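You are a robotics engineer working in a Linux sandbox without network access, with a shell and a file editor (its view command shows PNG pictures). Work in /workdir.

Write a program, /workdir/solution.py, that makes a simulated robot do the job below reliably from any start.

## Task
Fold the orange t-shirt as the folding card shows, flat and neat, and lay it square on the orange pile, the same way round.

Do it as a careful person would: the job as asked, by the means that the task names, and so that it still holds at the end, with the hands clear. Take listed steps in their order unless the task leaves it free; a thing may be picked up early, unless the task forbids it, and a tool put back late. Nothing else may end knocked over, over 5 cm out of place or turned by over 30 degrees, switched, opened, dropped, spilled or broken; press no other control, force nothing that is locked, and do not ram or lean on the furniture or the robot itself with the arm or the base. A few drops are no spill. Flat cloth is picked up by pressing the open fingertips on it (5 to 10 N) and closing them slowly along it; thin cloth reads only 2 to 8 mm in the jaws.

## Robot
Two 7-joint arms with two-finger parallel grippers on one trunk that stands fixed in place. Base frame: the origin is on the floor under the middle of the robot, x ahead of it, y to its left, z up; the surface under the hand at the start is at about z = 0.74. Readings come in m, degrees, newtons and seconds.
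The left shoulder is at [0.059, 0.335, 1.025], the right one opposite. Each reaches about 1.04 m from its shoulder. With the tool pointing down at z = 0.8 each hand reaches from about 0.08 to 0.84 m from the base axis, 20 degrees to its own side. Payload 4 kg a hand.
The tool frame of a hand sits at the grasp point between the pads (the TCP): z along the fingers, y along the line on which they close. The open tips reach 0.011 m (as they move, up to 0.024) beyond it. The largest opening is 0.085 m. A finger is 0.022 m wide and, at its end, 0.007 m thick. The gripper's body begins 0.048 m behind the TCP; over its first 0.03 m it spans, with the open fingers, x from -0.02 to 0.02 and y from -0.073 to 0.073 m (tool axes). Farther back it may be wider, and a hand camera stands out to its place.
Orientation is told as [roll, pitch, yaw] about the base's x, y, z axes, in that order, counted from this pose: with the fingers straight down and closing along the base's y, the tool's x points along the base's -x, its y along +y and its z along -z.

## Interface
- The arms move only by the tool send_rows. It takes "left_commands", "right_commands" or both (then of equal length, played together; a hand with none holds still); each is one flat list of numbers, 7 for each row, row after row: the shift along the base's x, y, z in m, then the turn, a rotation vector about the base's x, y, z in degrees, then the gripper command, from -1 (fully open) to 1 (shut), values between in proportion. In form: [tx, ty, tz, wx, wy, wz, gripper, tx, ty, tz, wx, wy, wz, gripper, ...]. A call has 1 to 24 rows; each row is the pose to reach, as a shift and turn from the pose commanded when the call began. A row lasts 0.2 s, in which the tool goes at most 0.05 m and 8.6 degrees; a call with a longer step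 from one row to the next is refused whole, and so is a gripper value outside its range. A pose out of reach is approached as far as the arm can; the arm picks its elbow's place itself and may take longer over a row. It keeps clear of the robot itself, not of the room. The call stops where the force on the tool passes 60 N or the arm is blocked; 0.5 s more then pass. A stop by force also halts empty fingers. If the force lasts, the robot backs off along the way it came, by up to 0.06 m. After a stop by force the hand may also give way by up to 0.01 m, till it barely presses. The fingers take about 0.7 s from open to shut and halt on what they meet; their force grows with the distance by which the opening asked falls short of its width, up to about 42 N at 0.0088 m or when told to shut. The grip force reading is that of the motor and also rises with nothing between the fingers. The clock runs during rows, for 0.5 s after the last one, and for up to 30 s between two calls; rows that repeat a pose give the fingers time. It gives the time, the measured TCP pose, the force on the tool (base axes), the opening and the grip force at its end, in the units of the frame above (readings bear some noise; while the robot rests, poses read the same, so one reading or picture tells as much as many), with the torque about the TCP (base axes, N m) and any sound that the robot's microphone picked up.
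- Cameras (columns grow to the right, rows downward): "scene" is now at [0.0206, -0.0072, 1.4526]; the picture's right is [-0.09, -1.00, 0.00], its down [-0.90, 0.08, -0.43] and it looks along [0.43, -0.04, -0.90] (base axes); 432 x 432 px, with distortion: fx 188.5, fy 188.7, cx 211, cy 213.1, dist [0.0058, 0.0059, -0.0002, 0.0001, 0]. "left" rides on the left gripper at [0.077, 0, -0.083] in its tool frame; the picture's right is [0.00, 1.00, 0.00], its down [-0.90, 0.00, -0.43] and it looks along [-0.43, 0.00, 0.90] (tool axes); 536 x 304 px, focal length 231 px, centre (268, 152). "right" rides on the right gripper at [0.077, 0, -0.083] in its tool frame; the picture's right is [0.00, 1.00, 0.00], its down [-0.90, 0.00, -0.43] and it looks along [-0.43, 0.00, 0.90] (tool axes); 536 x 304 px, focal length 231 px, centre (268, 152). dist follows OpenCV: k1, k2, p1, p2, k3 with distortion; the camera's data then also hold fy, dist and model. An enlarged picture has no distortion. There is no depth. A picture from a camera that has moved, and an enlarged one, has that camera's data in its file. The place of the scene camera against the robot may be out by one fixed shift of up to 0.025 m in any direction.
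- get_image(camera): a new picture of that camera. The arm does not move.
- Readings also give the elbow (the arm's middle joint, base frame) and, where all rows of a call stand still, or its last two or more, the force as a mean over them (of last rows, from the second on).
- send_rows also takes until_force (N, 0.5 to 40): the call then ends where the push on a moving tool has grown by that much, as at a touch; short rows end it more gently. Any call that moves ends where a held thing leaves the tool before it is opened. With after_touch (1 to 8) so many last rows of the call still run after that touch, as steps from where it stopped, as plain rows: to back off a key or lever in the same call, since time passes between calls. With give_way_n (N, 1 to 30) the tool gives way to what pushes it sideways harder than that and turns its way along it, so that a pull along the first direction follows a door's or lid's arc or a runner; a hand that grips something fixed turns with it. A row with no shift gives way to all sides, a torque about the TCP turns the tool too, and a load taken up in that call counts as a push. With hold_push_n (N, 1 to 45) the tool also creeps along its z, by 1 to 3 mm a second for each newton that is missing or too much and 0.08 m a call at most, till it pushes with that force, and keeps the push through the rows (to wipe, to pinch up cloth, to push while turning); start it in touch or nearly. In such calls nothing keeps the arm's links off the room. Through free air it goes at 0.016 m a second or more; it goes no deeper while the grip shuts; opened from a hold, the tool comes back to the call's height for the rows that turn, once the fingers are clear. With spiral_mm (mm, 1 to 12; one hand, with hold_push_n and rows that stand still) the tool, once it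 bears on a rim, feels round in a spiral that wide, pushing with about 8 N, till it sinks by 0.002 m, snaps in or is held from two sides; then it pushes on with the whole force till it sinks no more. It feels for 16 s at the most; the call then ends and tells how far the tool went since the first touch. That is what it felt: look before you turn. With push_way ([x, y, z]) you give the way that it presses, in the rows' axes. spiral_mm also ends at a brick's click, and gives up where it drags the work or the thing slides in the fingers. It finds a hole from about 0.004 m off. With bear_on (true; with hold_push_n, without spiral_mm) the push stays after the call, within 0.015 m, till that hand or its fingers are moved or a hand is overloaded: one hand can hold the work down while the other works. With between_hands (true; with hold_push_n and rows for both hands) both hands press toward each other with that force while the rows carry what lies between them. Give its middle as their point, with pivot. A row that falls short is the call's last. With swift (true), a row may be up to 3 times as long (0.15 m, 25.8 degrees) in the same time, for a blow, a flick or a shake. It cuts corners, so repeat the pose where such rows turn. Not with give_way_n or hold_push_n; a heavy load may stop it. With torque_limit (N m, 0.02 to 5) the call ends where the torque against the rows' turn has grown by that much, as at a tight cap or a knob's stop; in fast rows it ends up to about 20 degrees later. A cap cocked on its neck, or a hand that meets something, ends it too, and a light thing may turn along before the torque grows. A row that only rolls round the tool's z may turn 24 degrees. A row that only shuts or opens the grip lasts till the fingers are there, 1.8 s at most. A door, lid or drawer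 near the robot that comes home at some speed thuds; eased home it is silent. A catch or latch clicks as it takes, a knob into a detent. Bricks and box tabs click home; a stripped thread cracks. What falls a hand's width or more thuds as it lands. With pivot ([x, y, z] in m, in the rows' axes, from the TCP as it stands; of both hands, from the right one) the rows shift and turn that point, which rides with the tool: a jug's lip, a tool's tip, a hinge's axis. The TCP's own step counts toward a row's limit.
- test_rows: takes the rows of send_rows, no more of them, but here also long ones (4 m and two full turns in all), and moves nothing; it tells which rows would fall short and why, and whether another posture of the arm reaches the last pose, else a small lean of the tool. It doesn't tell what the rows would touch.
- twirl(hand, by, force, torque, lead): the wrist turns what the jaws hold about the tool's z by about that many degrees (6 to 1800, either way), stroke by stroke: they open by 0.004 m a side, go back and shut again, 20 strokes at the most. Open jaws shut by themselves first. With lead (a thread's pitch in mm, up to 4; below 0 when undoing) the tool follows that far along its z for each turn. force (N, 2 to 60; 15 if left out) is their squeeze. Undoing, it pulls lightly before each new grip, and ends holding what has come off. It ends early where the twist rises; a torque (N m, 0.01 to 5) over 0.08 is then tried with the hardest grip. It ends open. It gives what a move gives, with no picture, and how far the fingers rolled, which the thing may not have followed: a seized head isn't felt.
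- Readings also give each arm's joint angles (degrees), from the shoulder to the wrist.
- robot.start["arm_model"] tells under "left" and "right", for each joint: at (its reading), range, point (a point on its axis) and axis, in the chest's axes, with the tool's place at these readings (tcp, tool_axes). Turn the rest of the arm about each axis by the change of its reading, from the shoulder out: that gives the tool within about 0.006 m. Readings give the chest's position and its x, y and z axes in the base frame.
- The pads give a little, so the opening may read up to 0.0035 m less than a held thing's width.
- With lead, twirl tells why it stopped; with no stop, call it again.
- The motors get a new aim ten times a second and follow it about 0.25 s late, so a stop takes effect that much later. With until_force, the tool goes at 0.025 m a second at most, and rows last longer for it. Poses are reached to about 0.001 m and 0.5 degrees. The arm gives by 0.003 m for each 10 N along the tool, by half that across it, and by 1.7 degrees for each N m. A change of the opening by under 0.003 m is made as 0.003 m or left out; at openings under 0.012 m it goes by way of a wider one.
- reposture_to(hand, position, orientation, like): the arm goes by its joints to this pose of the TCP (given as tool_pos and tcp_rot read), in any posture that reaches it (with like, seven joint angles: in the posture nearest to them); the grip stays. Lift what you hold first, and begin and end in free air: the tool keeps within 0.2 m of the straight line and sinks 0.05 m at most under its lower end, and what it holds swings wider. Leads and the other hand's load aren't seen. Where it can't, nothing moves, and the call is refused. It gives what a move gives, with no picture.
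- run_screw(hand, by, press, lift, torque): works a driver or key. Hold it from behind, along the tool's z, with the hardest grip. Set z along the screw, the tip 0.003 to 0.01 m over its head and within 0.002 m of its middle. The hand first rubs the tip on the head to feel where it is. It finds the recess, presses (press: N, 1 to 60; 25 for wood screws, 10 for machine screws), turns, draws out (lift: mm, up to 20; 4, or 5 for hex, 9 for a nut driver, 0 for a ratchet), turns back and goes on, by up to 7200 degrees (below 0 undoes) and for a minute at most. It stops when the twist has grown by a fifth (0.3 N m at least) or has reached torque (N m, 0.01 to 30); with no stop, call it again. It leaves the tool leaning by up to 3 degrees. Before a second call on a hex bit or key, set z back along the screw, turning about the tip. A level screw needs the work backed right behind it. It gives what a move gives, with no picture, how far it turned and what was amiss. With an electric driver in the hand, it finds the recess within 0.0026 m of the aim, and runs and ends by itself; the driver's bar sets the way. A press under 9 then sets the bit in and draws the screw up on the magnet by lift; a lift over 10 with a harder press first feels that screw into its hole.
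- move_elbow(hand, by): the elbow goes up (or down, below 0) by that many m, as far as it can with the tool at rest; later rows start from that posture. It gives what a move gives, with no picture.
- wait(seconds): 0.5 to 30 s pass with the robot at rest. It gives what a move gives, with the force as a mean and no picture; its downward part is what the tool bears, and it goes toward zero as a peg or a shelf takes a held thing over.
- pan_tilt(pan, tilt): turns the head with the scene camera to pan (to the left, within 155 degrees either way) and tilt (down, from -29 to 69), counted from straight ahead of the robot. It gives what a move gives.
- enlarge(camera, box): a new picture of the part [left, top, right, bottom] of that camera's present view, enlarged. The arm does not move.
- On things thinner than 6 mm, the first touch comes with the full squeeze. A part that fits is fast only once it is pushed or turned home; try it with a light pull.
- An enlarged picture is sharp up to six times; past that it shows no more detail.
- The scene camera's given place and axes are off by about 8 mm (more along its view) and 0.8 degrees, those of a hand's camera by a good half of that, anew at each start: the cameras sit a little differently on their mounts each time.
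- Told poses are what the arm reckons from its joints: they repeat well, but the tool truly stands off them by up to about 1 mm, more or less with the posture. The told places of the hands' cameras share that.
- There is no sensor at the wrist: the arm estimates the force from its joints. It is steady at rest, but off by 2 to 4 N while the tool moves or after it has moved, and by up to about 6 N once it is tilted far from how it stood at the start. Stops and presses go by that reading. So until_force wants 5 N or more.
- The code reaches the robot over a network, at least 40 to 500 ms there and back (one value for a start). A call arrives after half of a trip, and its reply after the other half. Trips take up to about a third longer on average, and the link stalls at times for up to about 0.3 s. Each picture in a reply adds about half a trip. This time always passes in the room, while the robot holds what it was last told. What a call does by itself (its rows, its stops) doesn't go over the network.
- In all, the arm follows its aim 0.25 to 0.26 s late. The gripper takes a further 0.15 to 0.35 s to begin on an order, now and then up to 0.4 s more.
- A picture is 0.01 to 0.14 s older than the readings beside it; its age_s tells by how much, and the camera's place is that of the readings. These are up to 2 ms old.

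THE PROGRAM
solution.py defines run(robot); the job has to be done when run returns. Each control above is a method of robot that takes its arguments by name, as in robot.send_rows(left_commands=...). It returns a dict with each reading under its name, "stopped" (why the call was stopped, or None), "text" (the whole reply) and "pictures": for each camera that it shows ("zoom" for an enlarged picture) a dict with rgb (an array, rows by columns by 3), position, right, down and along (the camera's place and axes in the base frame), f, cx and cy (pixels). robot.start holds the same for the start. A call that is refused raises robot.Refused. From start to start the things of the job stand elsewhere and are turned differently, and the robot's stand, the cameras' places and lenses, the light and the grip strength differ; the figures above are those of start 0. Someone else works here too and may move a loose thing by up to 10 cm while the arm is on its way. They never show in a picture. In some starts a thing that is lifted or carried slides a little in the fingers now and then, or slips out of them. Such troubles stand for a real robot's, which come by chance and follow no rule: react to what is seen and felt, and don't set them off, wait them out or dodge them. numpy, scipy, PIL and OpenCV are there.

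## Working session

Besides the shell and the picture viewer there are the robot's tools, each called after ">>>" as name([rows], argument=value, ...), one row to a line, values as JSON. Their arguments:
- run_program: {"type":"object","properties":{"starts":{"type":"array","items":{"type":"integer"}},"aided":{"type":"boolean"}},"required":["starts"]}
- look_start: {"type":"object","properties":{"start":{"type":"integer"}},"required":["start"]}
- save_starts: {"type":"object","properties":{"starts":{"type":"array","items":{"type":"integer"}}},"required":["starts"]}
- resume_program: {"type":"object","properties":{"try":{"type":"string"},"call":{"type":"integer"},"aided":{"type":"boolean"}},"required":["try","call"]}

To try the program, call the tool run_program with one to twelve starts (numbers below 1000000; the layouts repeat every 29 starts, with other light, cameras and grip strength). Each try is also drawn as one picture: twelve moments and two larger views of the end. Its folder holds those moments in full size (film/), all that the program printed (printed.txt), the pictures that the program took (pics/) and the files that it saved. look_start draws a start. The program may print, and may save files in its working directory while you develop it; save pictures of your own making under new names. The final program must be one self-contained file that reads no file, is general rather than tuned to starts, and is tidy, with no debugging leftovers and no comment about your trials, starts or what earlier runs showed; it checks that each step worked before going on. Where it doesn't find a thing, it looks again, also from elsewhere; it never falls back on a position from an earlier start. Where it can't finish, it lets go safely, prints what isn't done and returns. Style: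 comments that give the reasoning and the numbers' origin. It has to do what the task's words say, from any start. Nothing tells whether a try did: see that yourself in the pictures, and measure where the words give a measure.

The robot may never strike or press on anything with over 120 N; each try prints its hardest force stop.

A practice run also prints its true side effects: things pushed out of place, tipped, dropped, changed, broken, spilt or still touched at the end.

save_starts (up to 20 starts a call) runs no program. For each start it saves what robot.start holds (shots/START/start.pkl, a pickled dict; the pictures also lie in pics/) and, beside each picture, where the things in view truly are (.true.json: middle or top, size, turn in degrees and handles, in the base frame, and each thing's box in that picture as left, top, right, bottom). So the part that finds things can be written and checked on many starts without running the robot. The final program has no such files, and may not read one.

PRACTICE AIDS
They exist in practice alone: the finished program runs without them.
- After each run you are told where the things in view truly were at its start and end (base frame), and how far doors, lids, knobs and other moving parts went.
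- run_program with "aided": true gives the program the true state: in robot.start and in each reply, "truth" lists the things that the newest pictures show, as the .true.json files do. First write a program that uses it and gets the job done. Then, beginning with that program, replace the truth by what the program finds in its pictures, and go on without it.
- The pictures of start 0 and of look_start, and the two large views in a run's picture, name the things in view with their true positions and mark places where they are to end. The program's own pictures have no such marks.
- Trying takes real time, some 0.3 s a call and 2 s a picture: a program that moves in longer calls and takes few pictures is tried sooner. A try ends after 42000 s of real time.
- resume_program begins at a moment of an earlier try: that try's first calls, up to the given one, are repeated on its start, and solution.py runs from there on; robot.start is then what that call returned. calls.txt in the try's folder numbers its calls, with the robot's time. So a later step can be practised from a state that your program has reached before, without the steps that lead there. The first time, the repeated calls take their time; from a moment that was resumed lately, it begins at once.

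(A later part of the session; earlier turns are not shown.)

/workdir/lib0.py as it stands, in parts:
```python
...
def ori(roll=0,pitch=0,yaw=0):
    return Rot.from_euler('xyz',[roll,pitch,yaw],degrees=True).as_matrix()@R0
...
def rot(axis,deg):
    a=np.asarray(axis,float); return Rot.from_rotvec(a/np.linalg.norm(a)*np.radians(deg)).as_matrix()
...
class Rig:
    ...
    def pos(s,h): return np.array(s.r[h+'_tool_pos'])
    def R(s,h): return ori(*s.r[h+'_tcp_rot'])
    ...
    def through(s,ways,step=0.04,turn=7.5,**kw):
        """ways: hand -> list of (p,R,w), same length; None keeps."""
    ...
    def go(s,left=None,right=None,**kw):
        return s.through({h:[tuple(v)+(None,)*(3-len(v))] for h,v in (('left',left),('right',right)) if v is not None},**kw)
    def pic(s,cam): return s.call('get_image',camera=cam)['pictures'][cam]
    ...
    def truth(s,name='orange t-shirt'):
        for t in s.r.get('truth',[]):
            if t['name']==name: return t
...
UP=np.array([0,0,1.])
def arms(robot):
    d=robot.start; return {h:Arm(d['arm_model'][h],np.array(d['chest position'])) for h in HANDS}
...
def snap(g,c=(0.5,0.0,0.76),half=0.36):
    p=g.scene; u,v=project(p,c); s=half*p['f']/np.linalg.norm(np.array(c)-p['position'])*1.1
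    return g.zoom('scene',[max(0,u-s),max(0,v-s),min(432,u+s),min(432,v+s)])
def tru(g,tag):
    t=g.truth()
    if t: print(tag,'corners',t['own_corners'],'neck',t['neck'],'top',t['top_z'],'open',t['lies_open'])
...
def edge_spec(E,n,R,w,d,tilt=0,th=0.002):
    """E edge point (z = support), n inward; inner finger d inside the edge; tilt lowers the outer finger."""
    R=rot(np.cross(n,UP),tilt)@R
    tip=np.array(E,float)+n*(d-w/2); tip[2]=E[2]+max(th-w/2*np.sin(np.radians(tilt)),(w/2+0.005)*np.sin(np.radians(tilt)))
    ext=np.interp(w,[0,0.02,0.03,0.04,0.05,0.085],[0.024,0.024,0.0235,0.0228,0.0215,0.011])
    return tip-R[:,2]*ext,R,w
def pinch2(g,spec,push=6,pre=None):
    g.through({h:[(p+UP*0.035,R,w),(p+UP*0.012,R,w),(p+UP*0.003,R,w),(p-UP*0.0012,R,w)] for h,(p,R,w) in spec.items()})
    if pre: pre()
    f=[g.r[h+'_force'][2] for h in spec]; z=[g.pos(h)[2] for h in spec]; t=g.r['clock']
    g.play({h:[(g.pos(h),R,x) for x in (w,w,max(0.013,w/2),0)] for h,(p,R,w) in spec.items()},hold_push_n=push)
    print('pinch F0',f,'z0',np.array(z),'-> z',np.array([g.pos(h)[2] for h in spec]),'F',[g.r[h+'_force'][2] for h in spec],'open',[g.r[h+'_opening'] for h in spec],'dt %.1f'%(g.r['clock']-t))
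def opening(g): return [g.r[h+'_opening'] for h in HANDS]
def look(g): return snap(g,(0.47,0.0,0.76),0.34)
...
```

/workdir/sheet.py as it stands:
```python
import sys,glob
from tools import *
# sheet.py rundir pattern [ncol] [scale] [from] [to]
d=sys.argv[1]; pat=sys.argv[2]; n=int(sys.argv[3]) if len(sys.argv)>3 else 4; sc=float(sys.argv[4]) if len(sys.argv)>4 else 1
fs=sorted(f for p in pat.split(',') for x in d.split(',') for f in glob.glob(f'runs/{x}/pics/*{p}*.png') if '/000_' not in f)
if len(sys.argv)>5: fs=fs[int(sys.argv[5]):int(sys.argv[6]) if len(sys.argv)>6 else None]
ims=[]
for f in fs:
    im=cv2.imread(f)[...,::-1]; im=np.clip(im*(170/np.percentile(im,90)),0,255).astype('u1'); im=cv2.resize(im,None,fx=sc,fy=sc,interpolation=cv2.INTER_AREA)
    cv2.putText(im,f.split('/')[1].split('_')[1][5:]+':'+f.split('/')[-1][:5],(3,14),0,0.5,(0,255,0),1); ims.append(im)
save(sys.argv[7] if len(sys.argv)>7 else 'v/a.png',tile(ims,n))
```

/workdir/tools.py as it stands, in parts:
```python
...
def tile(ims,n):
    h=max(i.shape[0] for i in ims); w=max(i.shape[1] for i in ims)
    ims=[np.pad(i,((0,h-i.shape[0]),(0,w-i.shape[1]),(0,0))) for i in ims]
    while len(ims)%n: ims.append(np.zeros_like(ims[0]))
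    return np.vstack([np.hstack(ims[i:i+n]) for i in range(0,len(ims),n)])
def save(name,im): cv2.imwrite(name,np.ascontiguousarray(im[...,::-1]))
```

>>> run_program(starts=[3,28,6,11,23,5,18], aided=true)

```text
start 3: the program ran to its end; ended at 54 s after 17 calls; force stops 0; side effects: none; picture: runs/006_start3/film.png
truly, at the start (base frame, m): orange t-shirt middle [0.45, -0.003, 0.742], its own corners (two of the hem, then the upper outer ends) [[0.216, 0.16, 0.742], [0.222, -0.173, 0.742], [0.569, -0.253, 0.743], [0.56, 0.252, 0.743]], the middle of its top edge [0.653, 0.001, 0.742], 100% lying open; folded orange t-shirt middle [0.368, 0.358, 0.771], turned -98.0 degrees; folded orange t-shirt middle [0.378, 0.354, 0.75], turned -100.0 degrees; folding card middle [0.792, 0.228, 0.873], turned -86.0 degrees
truly, at the end (base frame, m): orange t-shirt middle [0.417, -0.005, 0.746], its own corners (two of the hem, then the upper outer ends) [[0.63, 0.161, 0.758], [0.643, -0.159, 0.749], [0.288, -0.206, 0.75], [0.28, 0.169, 0.757]], the middle of its top edge [0.228, -0.014, 0.744], 89% lying open; folded orange t-shirt middle [0.368, 0.358, 0.771], turned -98.0 degrees; folded orange t-shirt middle [0.378, 0.354, 0.75], turned -100.0 degrees; folding card middle [0.792, 0.228, 0.873], turned -86.0 degrees
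flipH (0.15, 0.022, 0.012, 0, 0.008)
pinch F0 [5.6, 7.8] z0 [0.7658 0.7659] -> z [0.7661 0.7664] F [6.4, 5.5] open [0.004, 0.004] dt 6.7
up [0.0017, 0.004]
end corners [[0.63, 0.161, 0.758], [0.643, -0.159, 0.749], [0.288, -0.206, 0.75], [0.28, 0.169, 0.757]] neck [0.228, -0.014, 0.744] top 0.772 open 0.89
[done] sim 53.4 real 542

start 28: the program ran to its end; ended at 41 s after 18 calls; force stops 0; side effects: none; picture: runs/006_start28/film.png
truly, at the start (base frame, m): orange t-shirt middle [0.503, 0.036, 0.742], its own corners (two of the hem, then the upper outer ends) [[0.27, 0.201, 0.742], [0.273, -0.132, 0.742], [0.619, -0.215, 0.743], [0.615, 0.289, 0.743]], the middle of its top edge [0.706, 0.038, 0.742], 100% lying open; folded orange t-shirt middle [0.446, 0.49, 0.771], turned -113.0 degrees; folded orange t-shirt middle [0.455, 0.494, 0.75], turned -115.0 degrees; folding card middle [0.833, 0.234, 0.873], turned -90.0 degrees
truly, at the end (base frame, m): orange t-shirt middle [0.439, 0.127, 0.752], its own corners (two of the hem, then the upper outer ends) [[0.687, 0.174, 0.753], [0.41, 0.184, 0.767], [0.424, -0.061, 0.741], [0.337, 0.186, 0.762]], the middle of its top edge [0.419, 0.196, 0.741], 42% lying open; folded orange t-shirt middle [0.446, 0.49, 0.771], turned -113.0 degrees; folded orange t-shirt middle [0.455, 0.494, 0.75], turned -115.0 degrees; folding card middle [0.833, 0.234, 0.873], turned -90.0 degrees
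flipH (0.15, 0.028, 0.018, 4, 0.02)
pinch F0 [3.7, 6.6] z0 [0.7647 0.765 ] -> z [0.7658 0.7659] F [6.0, 4.8] open [0.0022, 0.0056] dt 6.7
STOP send_rows stopped in row 4 (right hand): the held thing left the tool; the commanded pose is now the measured one
up [0.0022, 0.0]
end corners [[0.687, 0.174, 0.753], [0.41, 0.184, 0.767], [0.424, -0.061, 0.741], [0.337, 0.186, 0.762]] neck [0.419, 0.196, 0.741] top 0.791 open 0.42
[done] sim 40.6 real 508

start 6: the program ran to its end; ended at 53 s after 17 calls; force stops 0; side effects: none; picture: runs/006_start6/film.png
truly, at the start (base frame, m): orange t-shirt middle [0.439, 0.002, 0.742], its own corners (two of the hem, then the upper outer ends) [[0.199, 0.156, 0.742], [0.217, -0.176, 0.742], [0.567, -0.244, 0.743], [0.54, 0.26, 0.743]], the middle of its top edge [0.642, 0.013, 0.742], 100% lying open; folded orange t-shirt middle [0.386, 0.521, 0.771], turned -92.0 degrees; folded orange t-shirt middle [0.396, 0.522, 0.75], turned -95.0 degrees; folding card middle [0.808, 0.194, 0.873], turned -90.0 degrees
truly, at the end (base frame, m): orange t-shirt middle [0.385, 0.004, 0.745], its own corners (two of the hem, then the upper outer ends) [[0.597, 0.158, 0.742], [0.6, -0.153, 0.751], [0.297, -0.196, 0.741], [0.299, 0.169, 0.741]], the middle of its top edge [0.195, 0.003, 0.741], 92% lying open; folded orange t-shirt middle [0.386, 0.521, 0.771], turned -92.0 degrees; folded orange t-shirt middle [0.396, 0.522, 0.75], turned -95.0 degrees; folding card middle [0.808, 0.194, 0.873], turned -90.0 degrees
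flipS (0.165, 0.026, 0.016, 4, 0.0)
pinch F0 [3.5, 4.0] z0 [0.7645 0.7654] -> z [0.7656 0.766 ] F [6.1, 6.4] open [0.0017, 0.0023] dt 6.8
up [0.0017, 0.0023]
end corners [[0.597, 0.158, 0.742], [0.6, -0.153, 0.751], [0.297, -0.196, 0.741], [0.299, 0.169, 0.741]] neck [0.195, 0.003, 0.741] top 0.769 open 0.92
[done] sim 52.8 real 572

start 11: the program ran to its end; ended at 50 s after 17 calls; force stops 0; side effects: none; picture: runs/006_start11/film.png
truly, at the start (base frame, m): orange t-shirt middle [0.466, -0.029, 0.742], its own corners (two of the hem, then the upper outer ends) [[0.24, 0.144, 0.742], [0.23, -0.189, 0.742], [0.573, -0.285, 0.743], [0.588, 0.22, 0.743]], the middle of its top edge [0.669, -0.035, 0.742], 100% lying open; folded orange t-shirt middle [0.368, 0.364, 0.771], turned -95.0 degrees; folding card middle [0.802, 0.211, 0.873], turned -93.0 degrees; folded orange t-shirt middle [0.378, 0.362, 0.75], turned -97.0 degrees
truly, at the end (base frame, m): orange t-shirt middle [0.409, 0.001, 0.744], its own corners (two of the hem, then the upper outer ends) [[0.635, 0.166, 0.742], [0.633, -0.154, 0.742], [0.295, -0.246, 0.747], [0.297, 0.246, 0.746]], the middle of its top edge [0.258, 0.0, 0.771], 96% lying open; folded orange t-shirt middle [0.368, 0.364, 0.771], turned -95.0 degrees; folded orange t-shirt middle [0.378, 0.362, 0.75], turned -97.0 degrees; folding card middle [0.802, 0.211, 0.873], turned -93.0 degrees
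flipS (0.195, 0.026, 0.016, 0, 0.0)
pinch F0 [2.1, 8.3] z0 [0.766  0.7659] -> z [0.7661 0.7663] F [7.0, 5.8] open [0.0037, 0.0037] dt 6.7
up [0.0033, 0.0033]
end corners [[0.635, 0.166, 0.742], [0.633, -0.154, 0.742], [0.295, -0.246, 0.747], [0.297, 0.246, 0.746]] neck [0.258, 0.0, 0.771] top 0.773 open 0.96
[done] sim 49.6 real 589

start 23: the program ran to its end; ended at 49 s after 17 calls; force stops 0; side effects: none; picture: runs/006_start23/film.png
truly, at the start (base frame, m): orange t-shirt middle [0.465, -0.031, 0.742], its own corners (two of the hem, then the upper outer ends) [[0.228, 0.128, 0.742], [0.239, -0.204, 0.742], [0.588, -0.279, 0.743], [0.572, 0.225, 0.743]], the middle of its top edge [0.668, -0.024, 0.742], 100% lying open; folding card middle [0.796, 0.1, 0.873], turned -94.0 degrees; folded orange t-shirt middle [0.35, 0.382, 0.771], turned -94.0 degrees; folded orange t-shirt middle [0.36, 0.381, 0.75], turned -97.0 degrees
truly, at the end (base frame, m): orange t-shirt middle [0.414, 0.001, 0.745], its own corners (two of the hem, then the upper outer ends) [[0.63, 0.166, 0.742], [0.632, -0.162, 0.742], [0.3, -0.247, 0.752], [0.299, 0.247, 0.753]], the middle of its top edge [0.362, 0.001, 0.746], 84% lying open; folded orange t-shirt middle [0.35, 0.382, 0.771], turned -94.0 degrees; folded orange t-shirt middle [0.36, 0.381, 0.75], turned -97.0 degrees; folding card middle [0.796, 0.1, 0.873], turned -94.0 degrees
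flipS (0.23, 0.026, 0.016, 4, 0.0)
pinch F0 [1.8, 3.6] z0 [0.7649 0.7651] -> z [0.7652 0.7657] F [7.0, 6.4] open [0.0025, 0.0031] dt 6.8
up [0.0025, 0.0028]
end corners [[0.63, 0.166, 0.742], [0.632, -0.162, 0.742], [0.3, -0.247, 0.752], [0.299, 0.247, 0.753]] neck [0.362, 0.001, 0.746] top 0.77 open 0.84
[done] sim 48.9 real 540

start 5: the program ran to its end; ended at 98 s after 45 calls; force stops 0; side effects: none; picture: runs/006_start5/film.png
truly, at the start (base frame, m): orange t-shirt middle [0.476, -0.013, 0.742], its own corners (two of the hem, then the upper outer ends) [[0.235, 0.14, 0.742], [0.255, -0.192, 0.742], [0.605, -0.258, 0.743], [0.576, 0.246, 0.743]], the middle of its top edge [0.679, -0.001, 0.742], 100% lying open; folded orange t-shirt middle [0.432, 0.456, 0.771], turned -100.0 degrees; folded orange t-shirt middle [0.442, 0.454, 0.75], turned -103.0 degrees; folding card middle [0.811, 0.218, 0.873], turned -90.0 degrees
truly, at the end (base frame, m): orange t-shirt middle [0.549, -0.032, 0.749], its own corners (two of the hem, then the upper outer ends) [[0.655, 0.082, 0.755], [0.561, -0.054, 0.765], [0.599, -0.25, 0.747], [0.572, -0.065, 0.75]], the middle of its top edge [0.665, 0.007, 0.742], 43% lying open; folded orange t-shirt middle [0.432, 0.456, 0.771], turned -100.0 degrees; folded orange t-shirt middle [0.442, 0.454, 0.75], turned -103.0 degrees; folding card middle [0.811, 0.218, 0.873], turned -90.0 degrees
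packet (0.012, 4, 30)
pinch F0 [2.9, 2.3] z0 [0.7654 0.765 ] -> z [0.7662 0.7654] F [6.3, 6.3] open [0.0032, 0.002] dt 6.7
STOP send_rows stopped in row 3 (left hand): the held thing left the tool; the commanded pose is now the measured one
over [0.0, 0.002]
side corners [[0.235, 0.128, 0.742], [0.257, -0.202, 0.742], [0.604, -0.266, 0.746], [0.575, 0.235, 0.742]] neck [0.678, -0.012, 0.742] top 0.75 open 1.0
pinch F0 [3.6, 1.7] z0 [0.7651 0.7652] -> z [0.766  0.7655] F [5.7, 5.9] open [0.002, 0.0] dt 2.6
over [0.002, 0.0]
side corners [[0.238, 0.044, 0.748], [0.257, -0.191, 0.742], [0.605, -0.254, 0.746], [0.585, -0.066, 0.753]] neck [0.677, 0.0, 0.742] top 0.764 open 0.79
pinch F0 [5.0, 4.6] z0 [0.7659 0.7656] -> z [0.7678 0.7657] F [8.3, 6.6] open [0.0032, 0.002] dt 2.6
over [0.0024, 0.002]
half corners [[0.655, 0.082, 0.755], [0.561, -0.054, 0.765], [0.599, -0.25, 0.747], [0.572, -0.065, 0.75]] neck [0.665, 0.007, 0.742] top 0.797 open 0.43
[done] sim 97.5 real 958

start 18: the program ran to its end; ended at 96 s after 45 calls; force stops 0; side effects: none; picture: runs/006_start18/film.png
truly, at the start (base frame, m): orange t-shirt middle [0.479, -0.015, 0.742], its own corners (two of the hem, then the upper outer ends) [[0.24, 0.141, 0.742], [0.255, -0.191, 0.742], [0.605, -0.261, 0.743], [0.582, 0.243, 0.743]], the middle of its top edge [0.682, -0.005, 0.742], 100% lying open; folded orange t-shirt middle [0.461, 0.437, 0.771], turned -79.0 degrees; folded orange t-shirt middle [0.472, 0.449, 0.75], turned -82.0 degrees; folding card middle [0.78, 0.261, 0.873], turned -90.0 degrees
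truly, at the end (base frame, m): orange t-shirt middle [0.553, -0.018, 0.752], its own corners (two of the hem, then the upper outer ends) [[0.666, 0.017, 0.744], [0.667, -0.086, 0.769], [0.561, 0.032, 0.755], [0.58, -0.076, 0.749]], the middle of its top edge [0.661, -0.01, 0.742], 27% lying open; folded orange t-shirt middle [0.461, 0.437, 0.771], turned -79.0 degrees; folded orange t-shirt middle [0.472, 0.449, 0.75], turned -82.0 degrees; folding card middle [0.78, 0.261, 0.873], turned -90.0 degrees
packet (0.017, 0, 15)
pinch F0 [1.8, 1.8] z0 [0.7661 0.7653] -> z [0.7659 0.7659] F [6.9, 5.8] open [0.0, 0.0019] dt 2.7
over [0.0, 0.0019]
side corners [[0.244, 0.128, 0.742], [0.257, -0.119, 0.747], [0.579, 0.041, 0.755], [0.587, 0.227, 0.742]] neck [0.684, -0.022, 0.742] top 0.764 open 0.8
pinch F0 [4.0, 4.4] z0 [0.7654 0.7656] -> z [0.7661 0.7661] F [6.3, 5.8] open [0.0019, 0.0017] dt 2.7
over [0.0019, 0.0017]
side corners [[0.253, 0.0, 0.758], [0.257, -0.108, 0.747], [0.578, 0.037, 0.756], [0.598, -0.071, 0.753]] neck [0.68, -0.004, 0.742] top 0.764 open 0.53
pinch F0 [2.6, 1.0] z0 [0.7661 0.7651] -> z [0.768  0.7664] F [7.1, 7.1] open [0.0031, 0.0024] dt 3.4
over [0.0031, 0.0024]
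half corners [[0.666, 0.017, 0.744], [0.667, -0.086, 0.769], [0.561, 0.032, 0.755], [0.58, -0.076, 0.749]] neck [0.661, -0.01, 0.742] top 0.782 open 0.27
[done] sim 95.1 real 914
```

```bash
cd /workdir; python3 sheet.py 006_start3,006_start28,006_start6,006_start11,006_start23 zoom 4 1.0 0 99 v/a.png;
```

```text
(no output)
```

View /workdir/v/a.png

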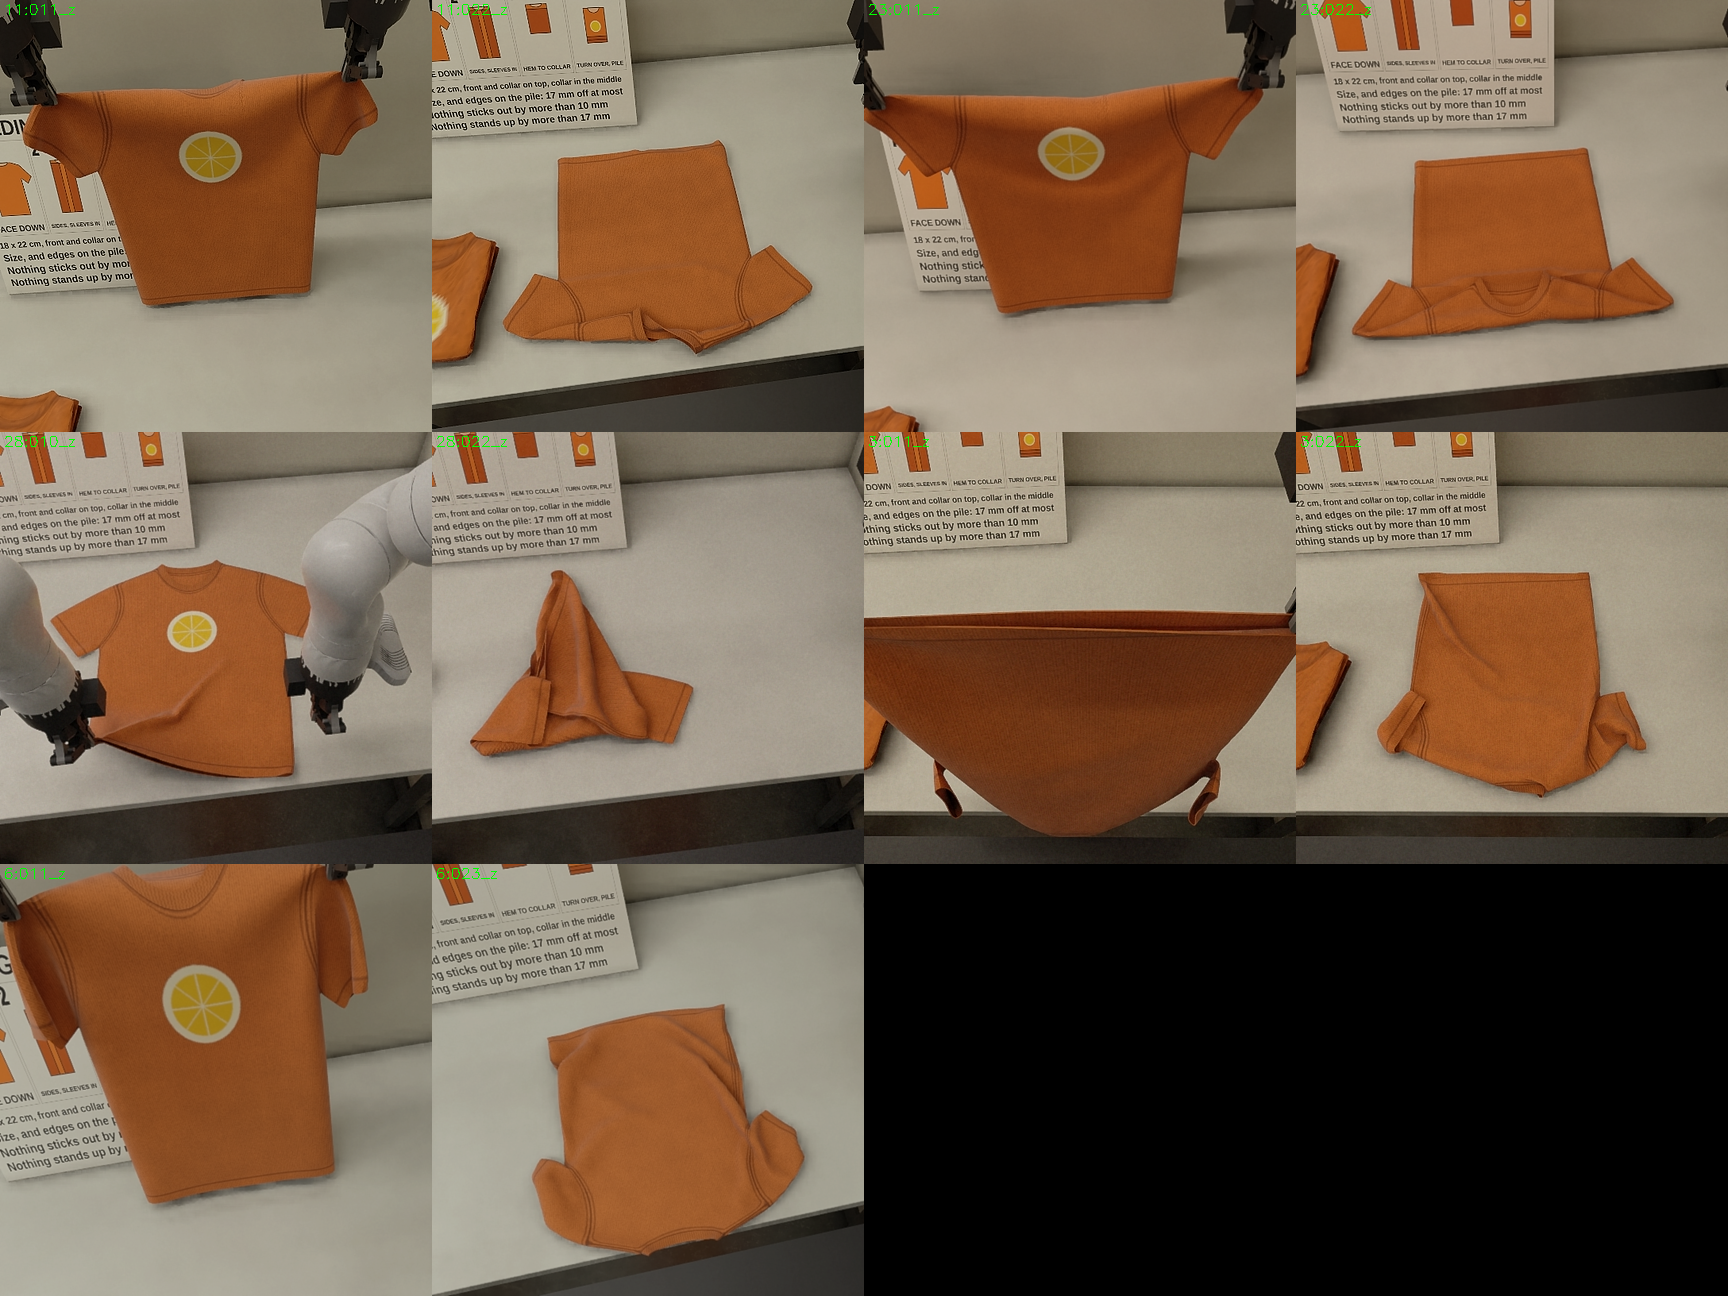

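```bash
cd /workdir; python3 sheet.py 006_start18 left,right 6 0.6 0 99 v/a.png; python3 sheet.py 006_start18 zoom 3 1.0 0 99 v/b.png; python3 - <<'E'
import cv2,numpy as np
from tools import *
save('v/a.png',tile([cv2.imread('v/a.png')[...,::-1],cv2.imread('v/b.png')[...,::-1]],1)[:-115])
E
```

```text
(no output)
```

View /workdir/v/a.png

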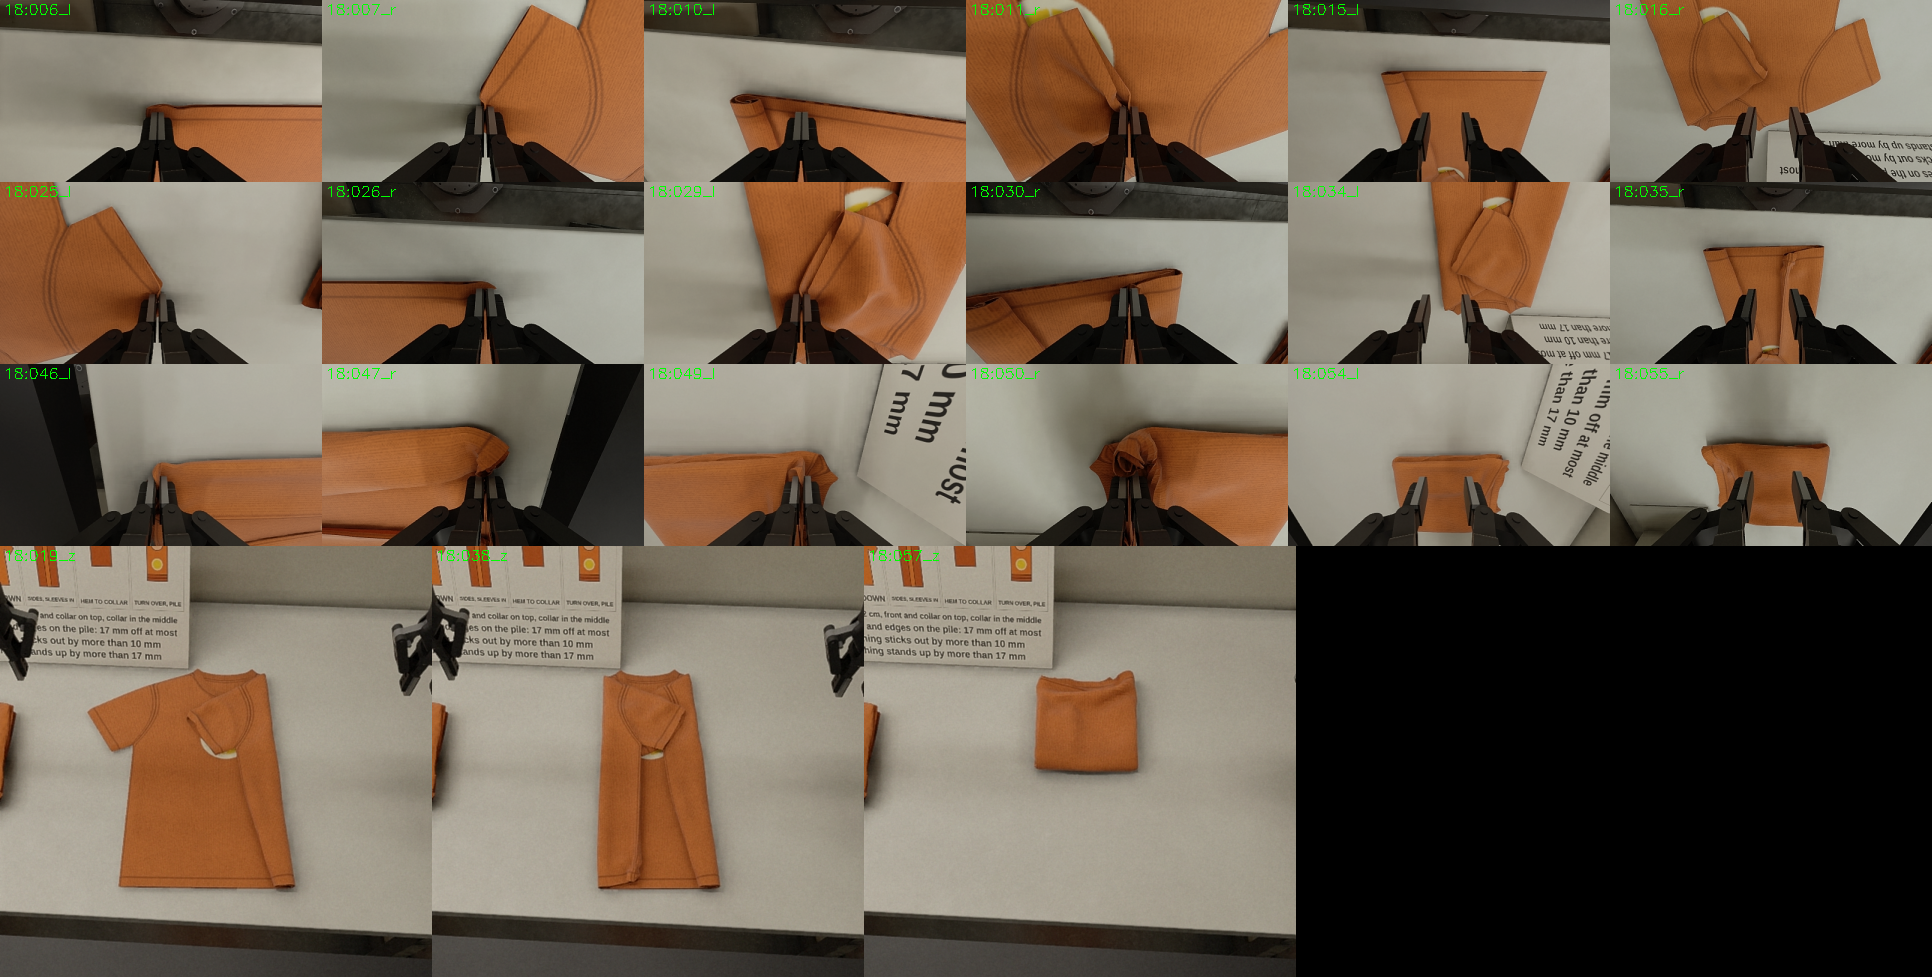

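```bash
cd /workdir; cat >> lib0.py <<'E'
def ground(p,uv,z):
    uv=np.asarray(uv,float)
    d=np.asarray(p['along'])+((uv[...,0]-p['cx'])/p['f'])[...,None]*np.asarray(p['right'])+((uv[...,1]-p['cy'])/p.get('fy',p['f']))[...,None]*np.asarray(p['down'])
    return np.asarray(p['position'])+d*((z-p['position'][2])/d[...,2])[...,None]
def orange(p):
    im=cv2.GaussianBlur(p['rgb'],(3,3),0.7).astype(float); R,G,B=im[...,0],im[...,1],im[...,2]
    return ((R-B>0.45*R)&(G<0.68*R)&(R>25)).astype('u1')
def blob(p,near,z):
    cs=[c[:,0] for c in cv2.findContours(orange(p),cv2.RETR_EXTERNAL,cv2.CHAIN_APPROX_NONE)[0] if cv2.contourArea(c)>500]
    return min((ground(p,c,z)[:,:2] for c in cs),key=lambda c:np.linalg.norm(c.mean(0)-near[:2]))
def rect(c):
    (x,y),(a,b),t=cv2.minAreaRect(c.astype('f4'))
    while t>45: t-=90; a,b=b,a
    while t<-45: t+=90; a,b=b,a
    return np.array([x,y]),a,b,t
E
cat > exp4.py <<'E'
def run(robot):
    g=Rig(robot); A=arms(robot); g.scene=g.pic('scene'); h='left'
    cen=np.array(g.truth()['centre'])
    g.go(left=([cen[0],cen[1]+0.03,1.0],ori(0,0,-90),0.085))
    c,a,b,t=rect(blob(g.pic(h),cen,0.75)); print('packet',c,a,b,t)
    u=np.array([np.cos(np.radians(t)),np.sin(np.radians(t)),0]); E=np.r_[c,0.74]-u*a/2
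    sp=edge_spec(E,u,ori(0,0,t-90),0.05,0.035,0,0.008)
    pinch2(g,{h:sp}); g.pic(h); look(g)
    p=g.pos(h); R=g.R(h)
    g.through({h:[(p+u*0.02+UP*0.06,R,0),(p+u*0.06+UP*0.16,R,0),(p+u*0.08+UP*0.25,R,0)]},step=0.03); print(opening(g)); look(g); g.pic(h)
    g.go(right=([p[0]+0.08,p[1]-0.28,0.95],rot([1,0,0],50)@ori(0,0,90))); g.pic('right'); tru(g,'hang')
    q=p+u*0.0
    g.through({h:[(q+UP*0.24,R,0),(q+u*0.02+UP*0.19,R,0),(q+u*0.07+UP*0.13,R,0)]},step=0.025); g.pic('right')
    g.through({h:[(q+u*0.16+UP*0.05,R,0),(q+u*0.21+UP*0.012,R,0)]},step=0.025); g.pic('right'); g.pic(h)
    g.through({h:[(g.pos(h),None,0.045)]})
    g.through({h:[(g.pos(h)+UP*0.05,R,None),(g.pos(h)+[-0.1,0.25,0.2],R,None)]}); g.pic('right'); snap(g,(0.55,0,0.76),0.2); tru(g,'end')
E
cat lib0.py exp4.py > solution.py; tail -3 runs/006_start18/calls.txt
```

```text
43 92.7 s get_image
44 95.1 s send_rows
45 95.4 s enlarge
```

>>> resume_program(try="006_start18", call=45, aided=true)

```text
start 18: the program ran to its end; ended at 124 s after 21 calls; force stops 0; side effects: none; picture: runs/007_start18/film.png
truly, at the start (base frame, m): orange t-shirt middle [0.479, -0.015, 0.742], its own corners (two of the hem, then the upper outer ends) [[0.24, 0.141, 0.742], [0.255, -0.191, 0.742], [0.605, -0.261, 0.743], [0.582, 0.243, 0.743]], the middle of its top edge [0.682, -0.005, 0.742], 100% lying open; folded orange t-shirt middle [0.461, 0.437, 0.771], turned -79.0 degrees; folded orange t-shirt middle [0.472, 0.449, 0.75], turned -82.0 degrees; folding card middle [0.78, 0.261, 0.873], turned -90.0 degrees
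truly, at the end (base frame, m): orange t-shirt middle [0.577, -0.021, 0.76], its own corners (two of the hem, then the upper outer ends) [[0.514, 0.032, 0.742], [0.587, -0.045, 0.747], [0.499, 0.006, 0.759], [0.55, -0.051, 0.741]], the middle of its top edge [0.491, -0.046, 0.742], 25% lying open; folding card middle [0.78, 0.261, 0.873], turned -90.0 degrees; folded orange t-shirt middle [0.461, 0.437, 0.771], turned -79.0 degrees; folded orange t-shirt middle [0.472, 0.449, 0.75], turned -82.0 degrees
packet [ 0.5583176 -0.0275448] 0.21576645970344543 0.19396202266216278 2.5280685424804688
pinch F0 [2.5] z0 [0.7687] -> z [0.7696] F [6.0] open [0.0031] dt 3.1
[0.0031, 0.0353]
STOP send_rows stopped in row 6 (right hand): the arm was blocked; the commanded pose is now the measured one
NOTE the right forearm leant on something, up to 24 N 
hang corners [[0.552, 0.024, 0.774], [0.611, -0.048, 0.782], [0.508, 0.01, 0.852], [0.553, -0.078, 0.841]] neck [0.532, -0.034, 0.78] top 1.007 open 0.12
NOTE the right forearm leant on something, up to 9 N 
NOTE the right forearm leant on something, up to 8 N 
NOTE the right forearm leant on something, up to 8 N 
NOTE the right forearm leant on something, up to 10 N 
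end corners [[0.514, 0.032, 0.742], [0.587, -0.045, 0.747], [0.499, 0.006, 0.759], [0.55, -0.051, 0.741]] neck [0.491, -0.046, 0.742] top 0.791 open 0.25
```

```bash
cd /workdir; ls runs; python3 sheet.py $(ls runs | tail -1) left,right,zoom 4 0.85 0 99 v/a.png;
```

```text
003_start0
004_start0
005_start0
005_start19
005_start3
005_start5
006_start11
006_start18
006_start23
006_start28
006_start3
006_start5
006_start6
007_start18
```

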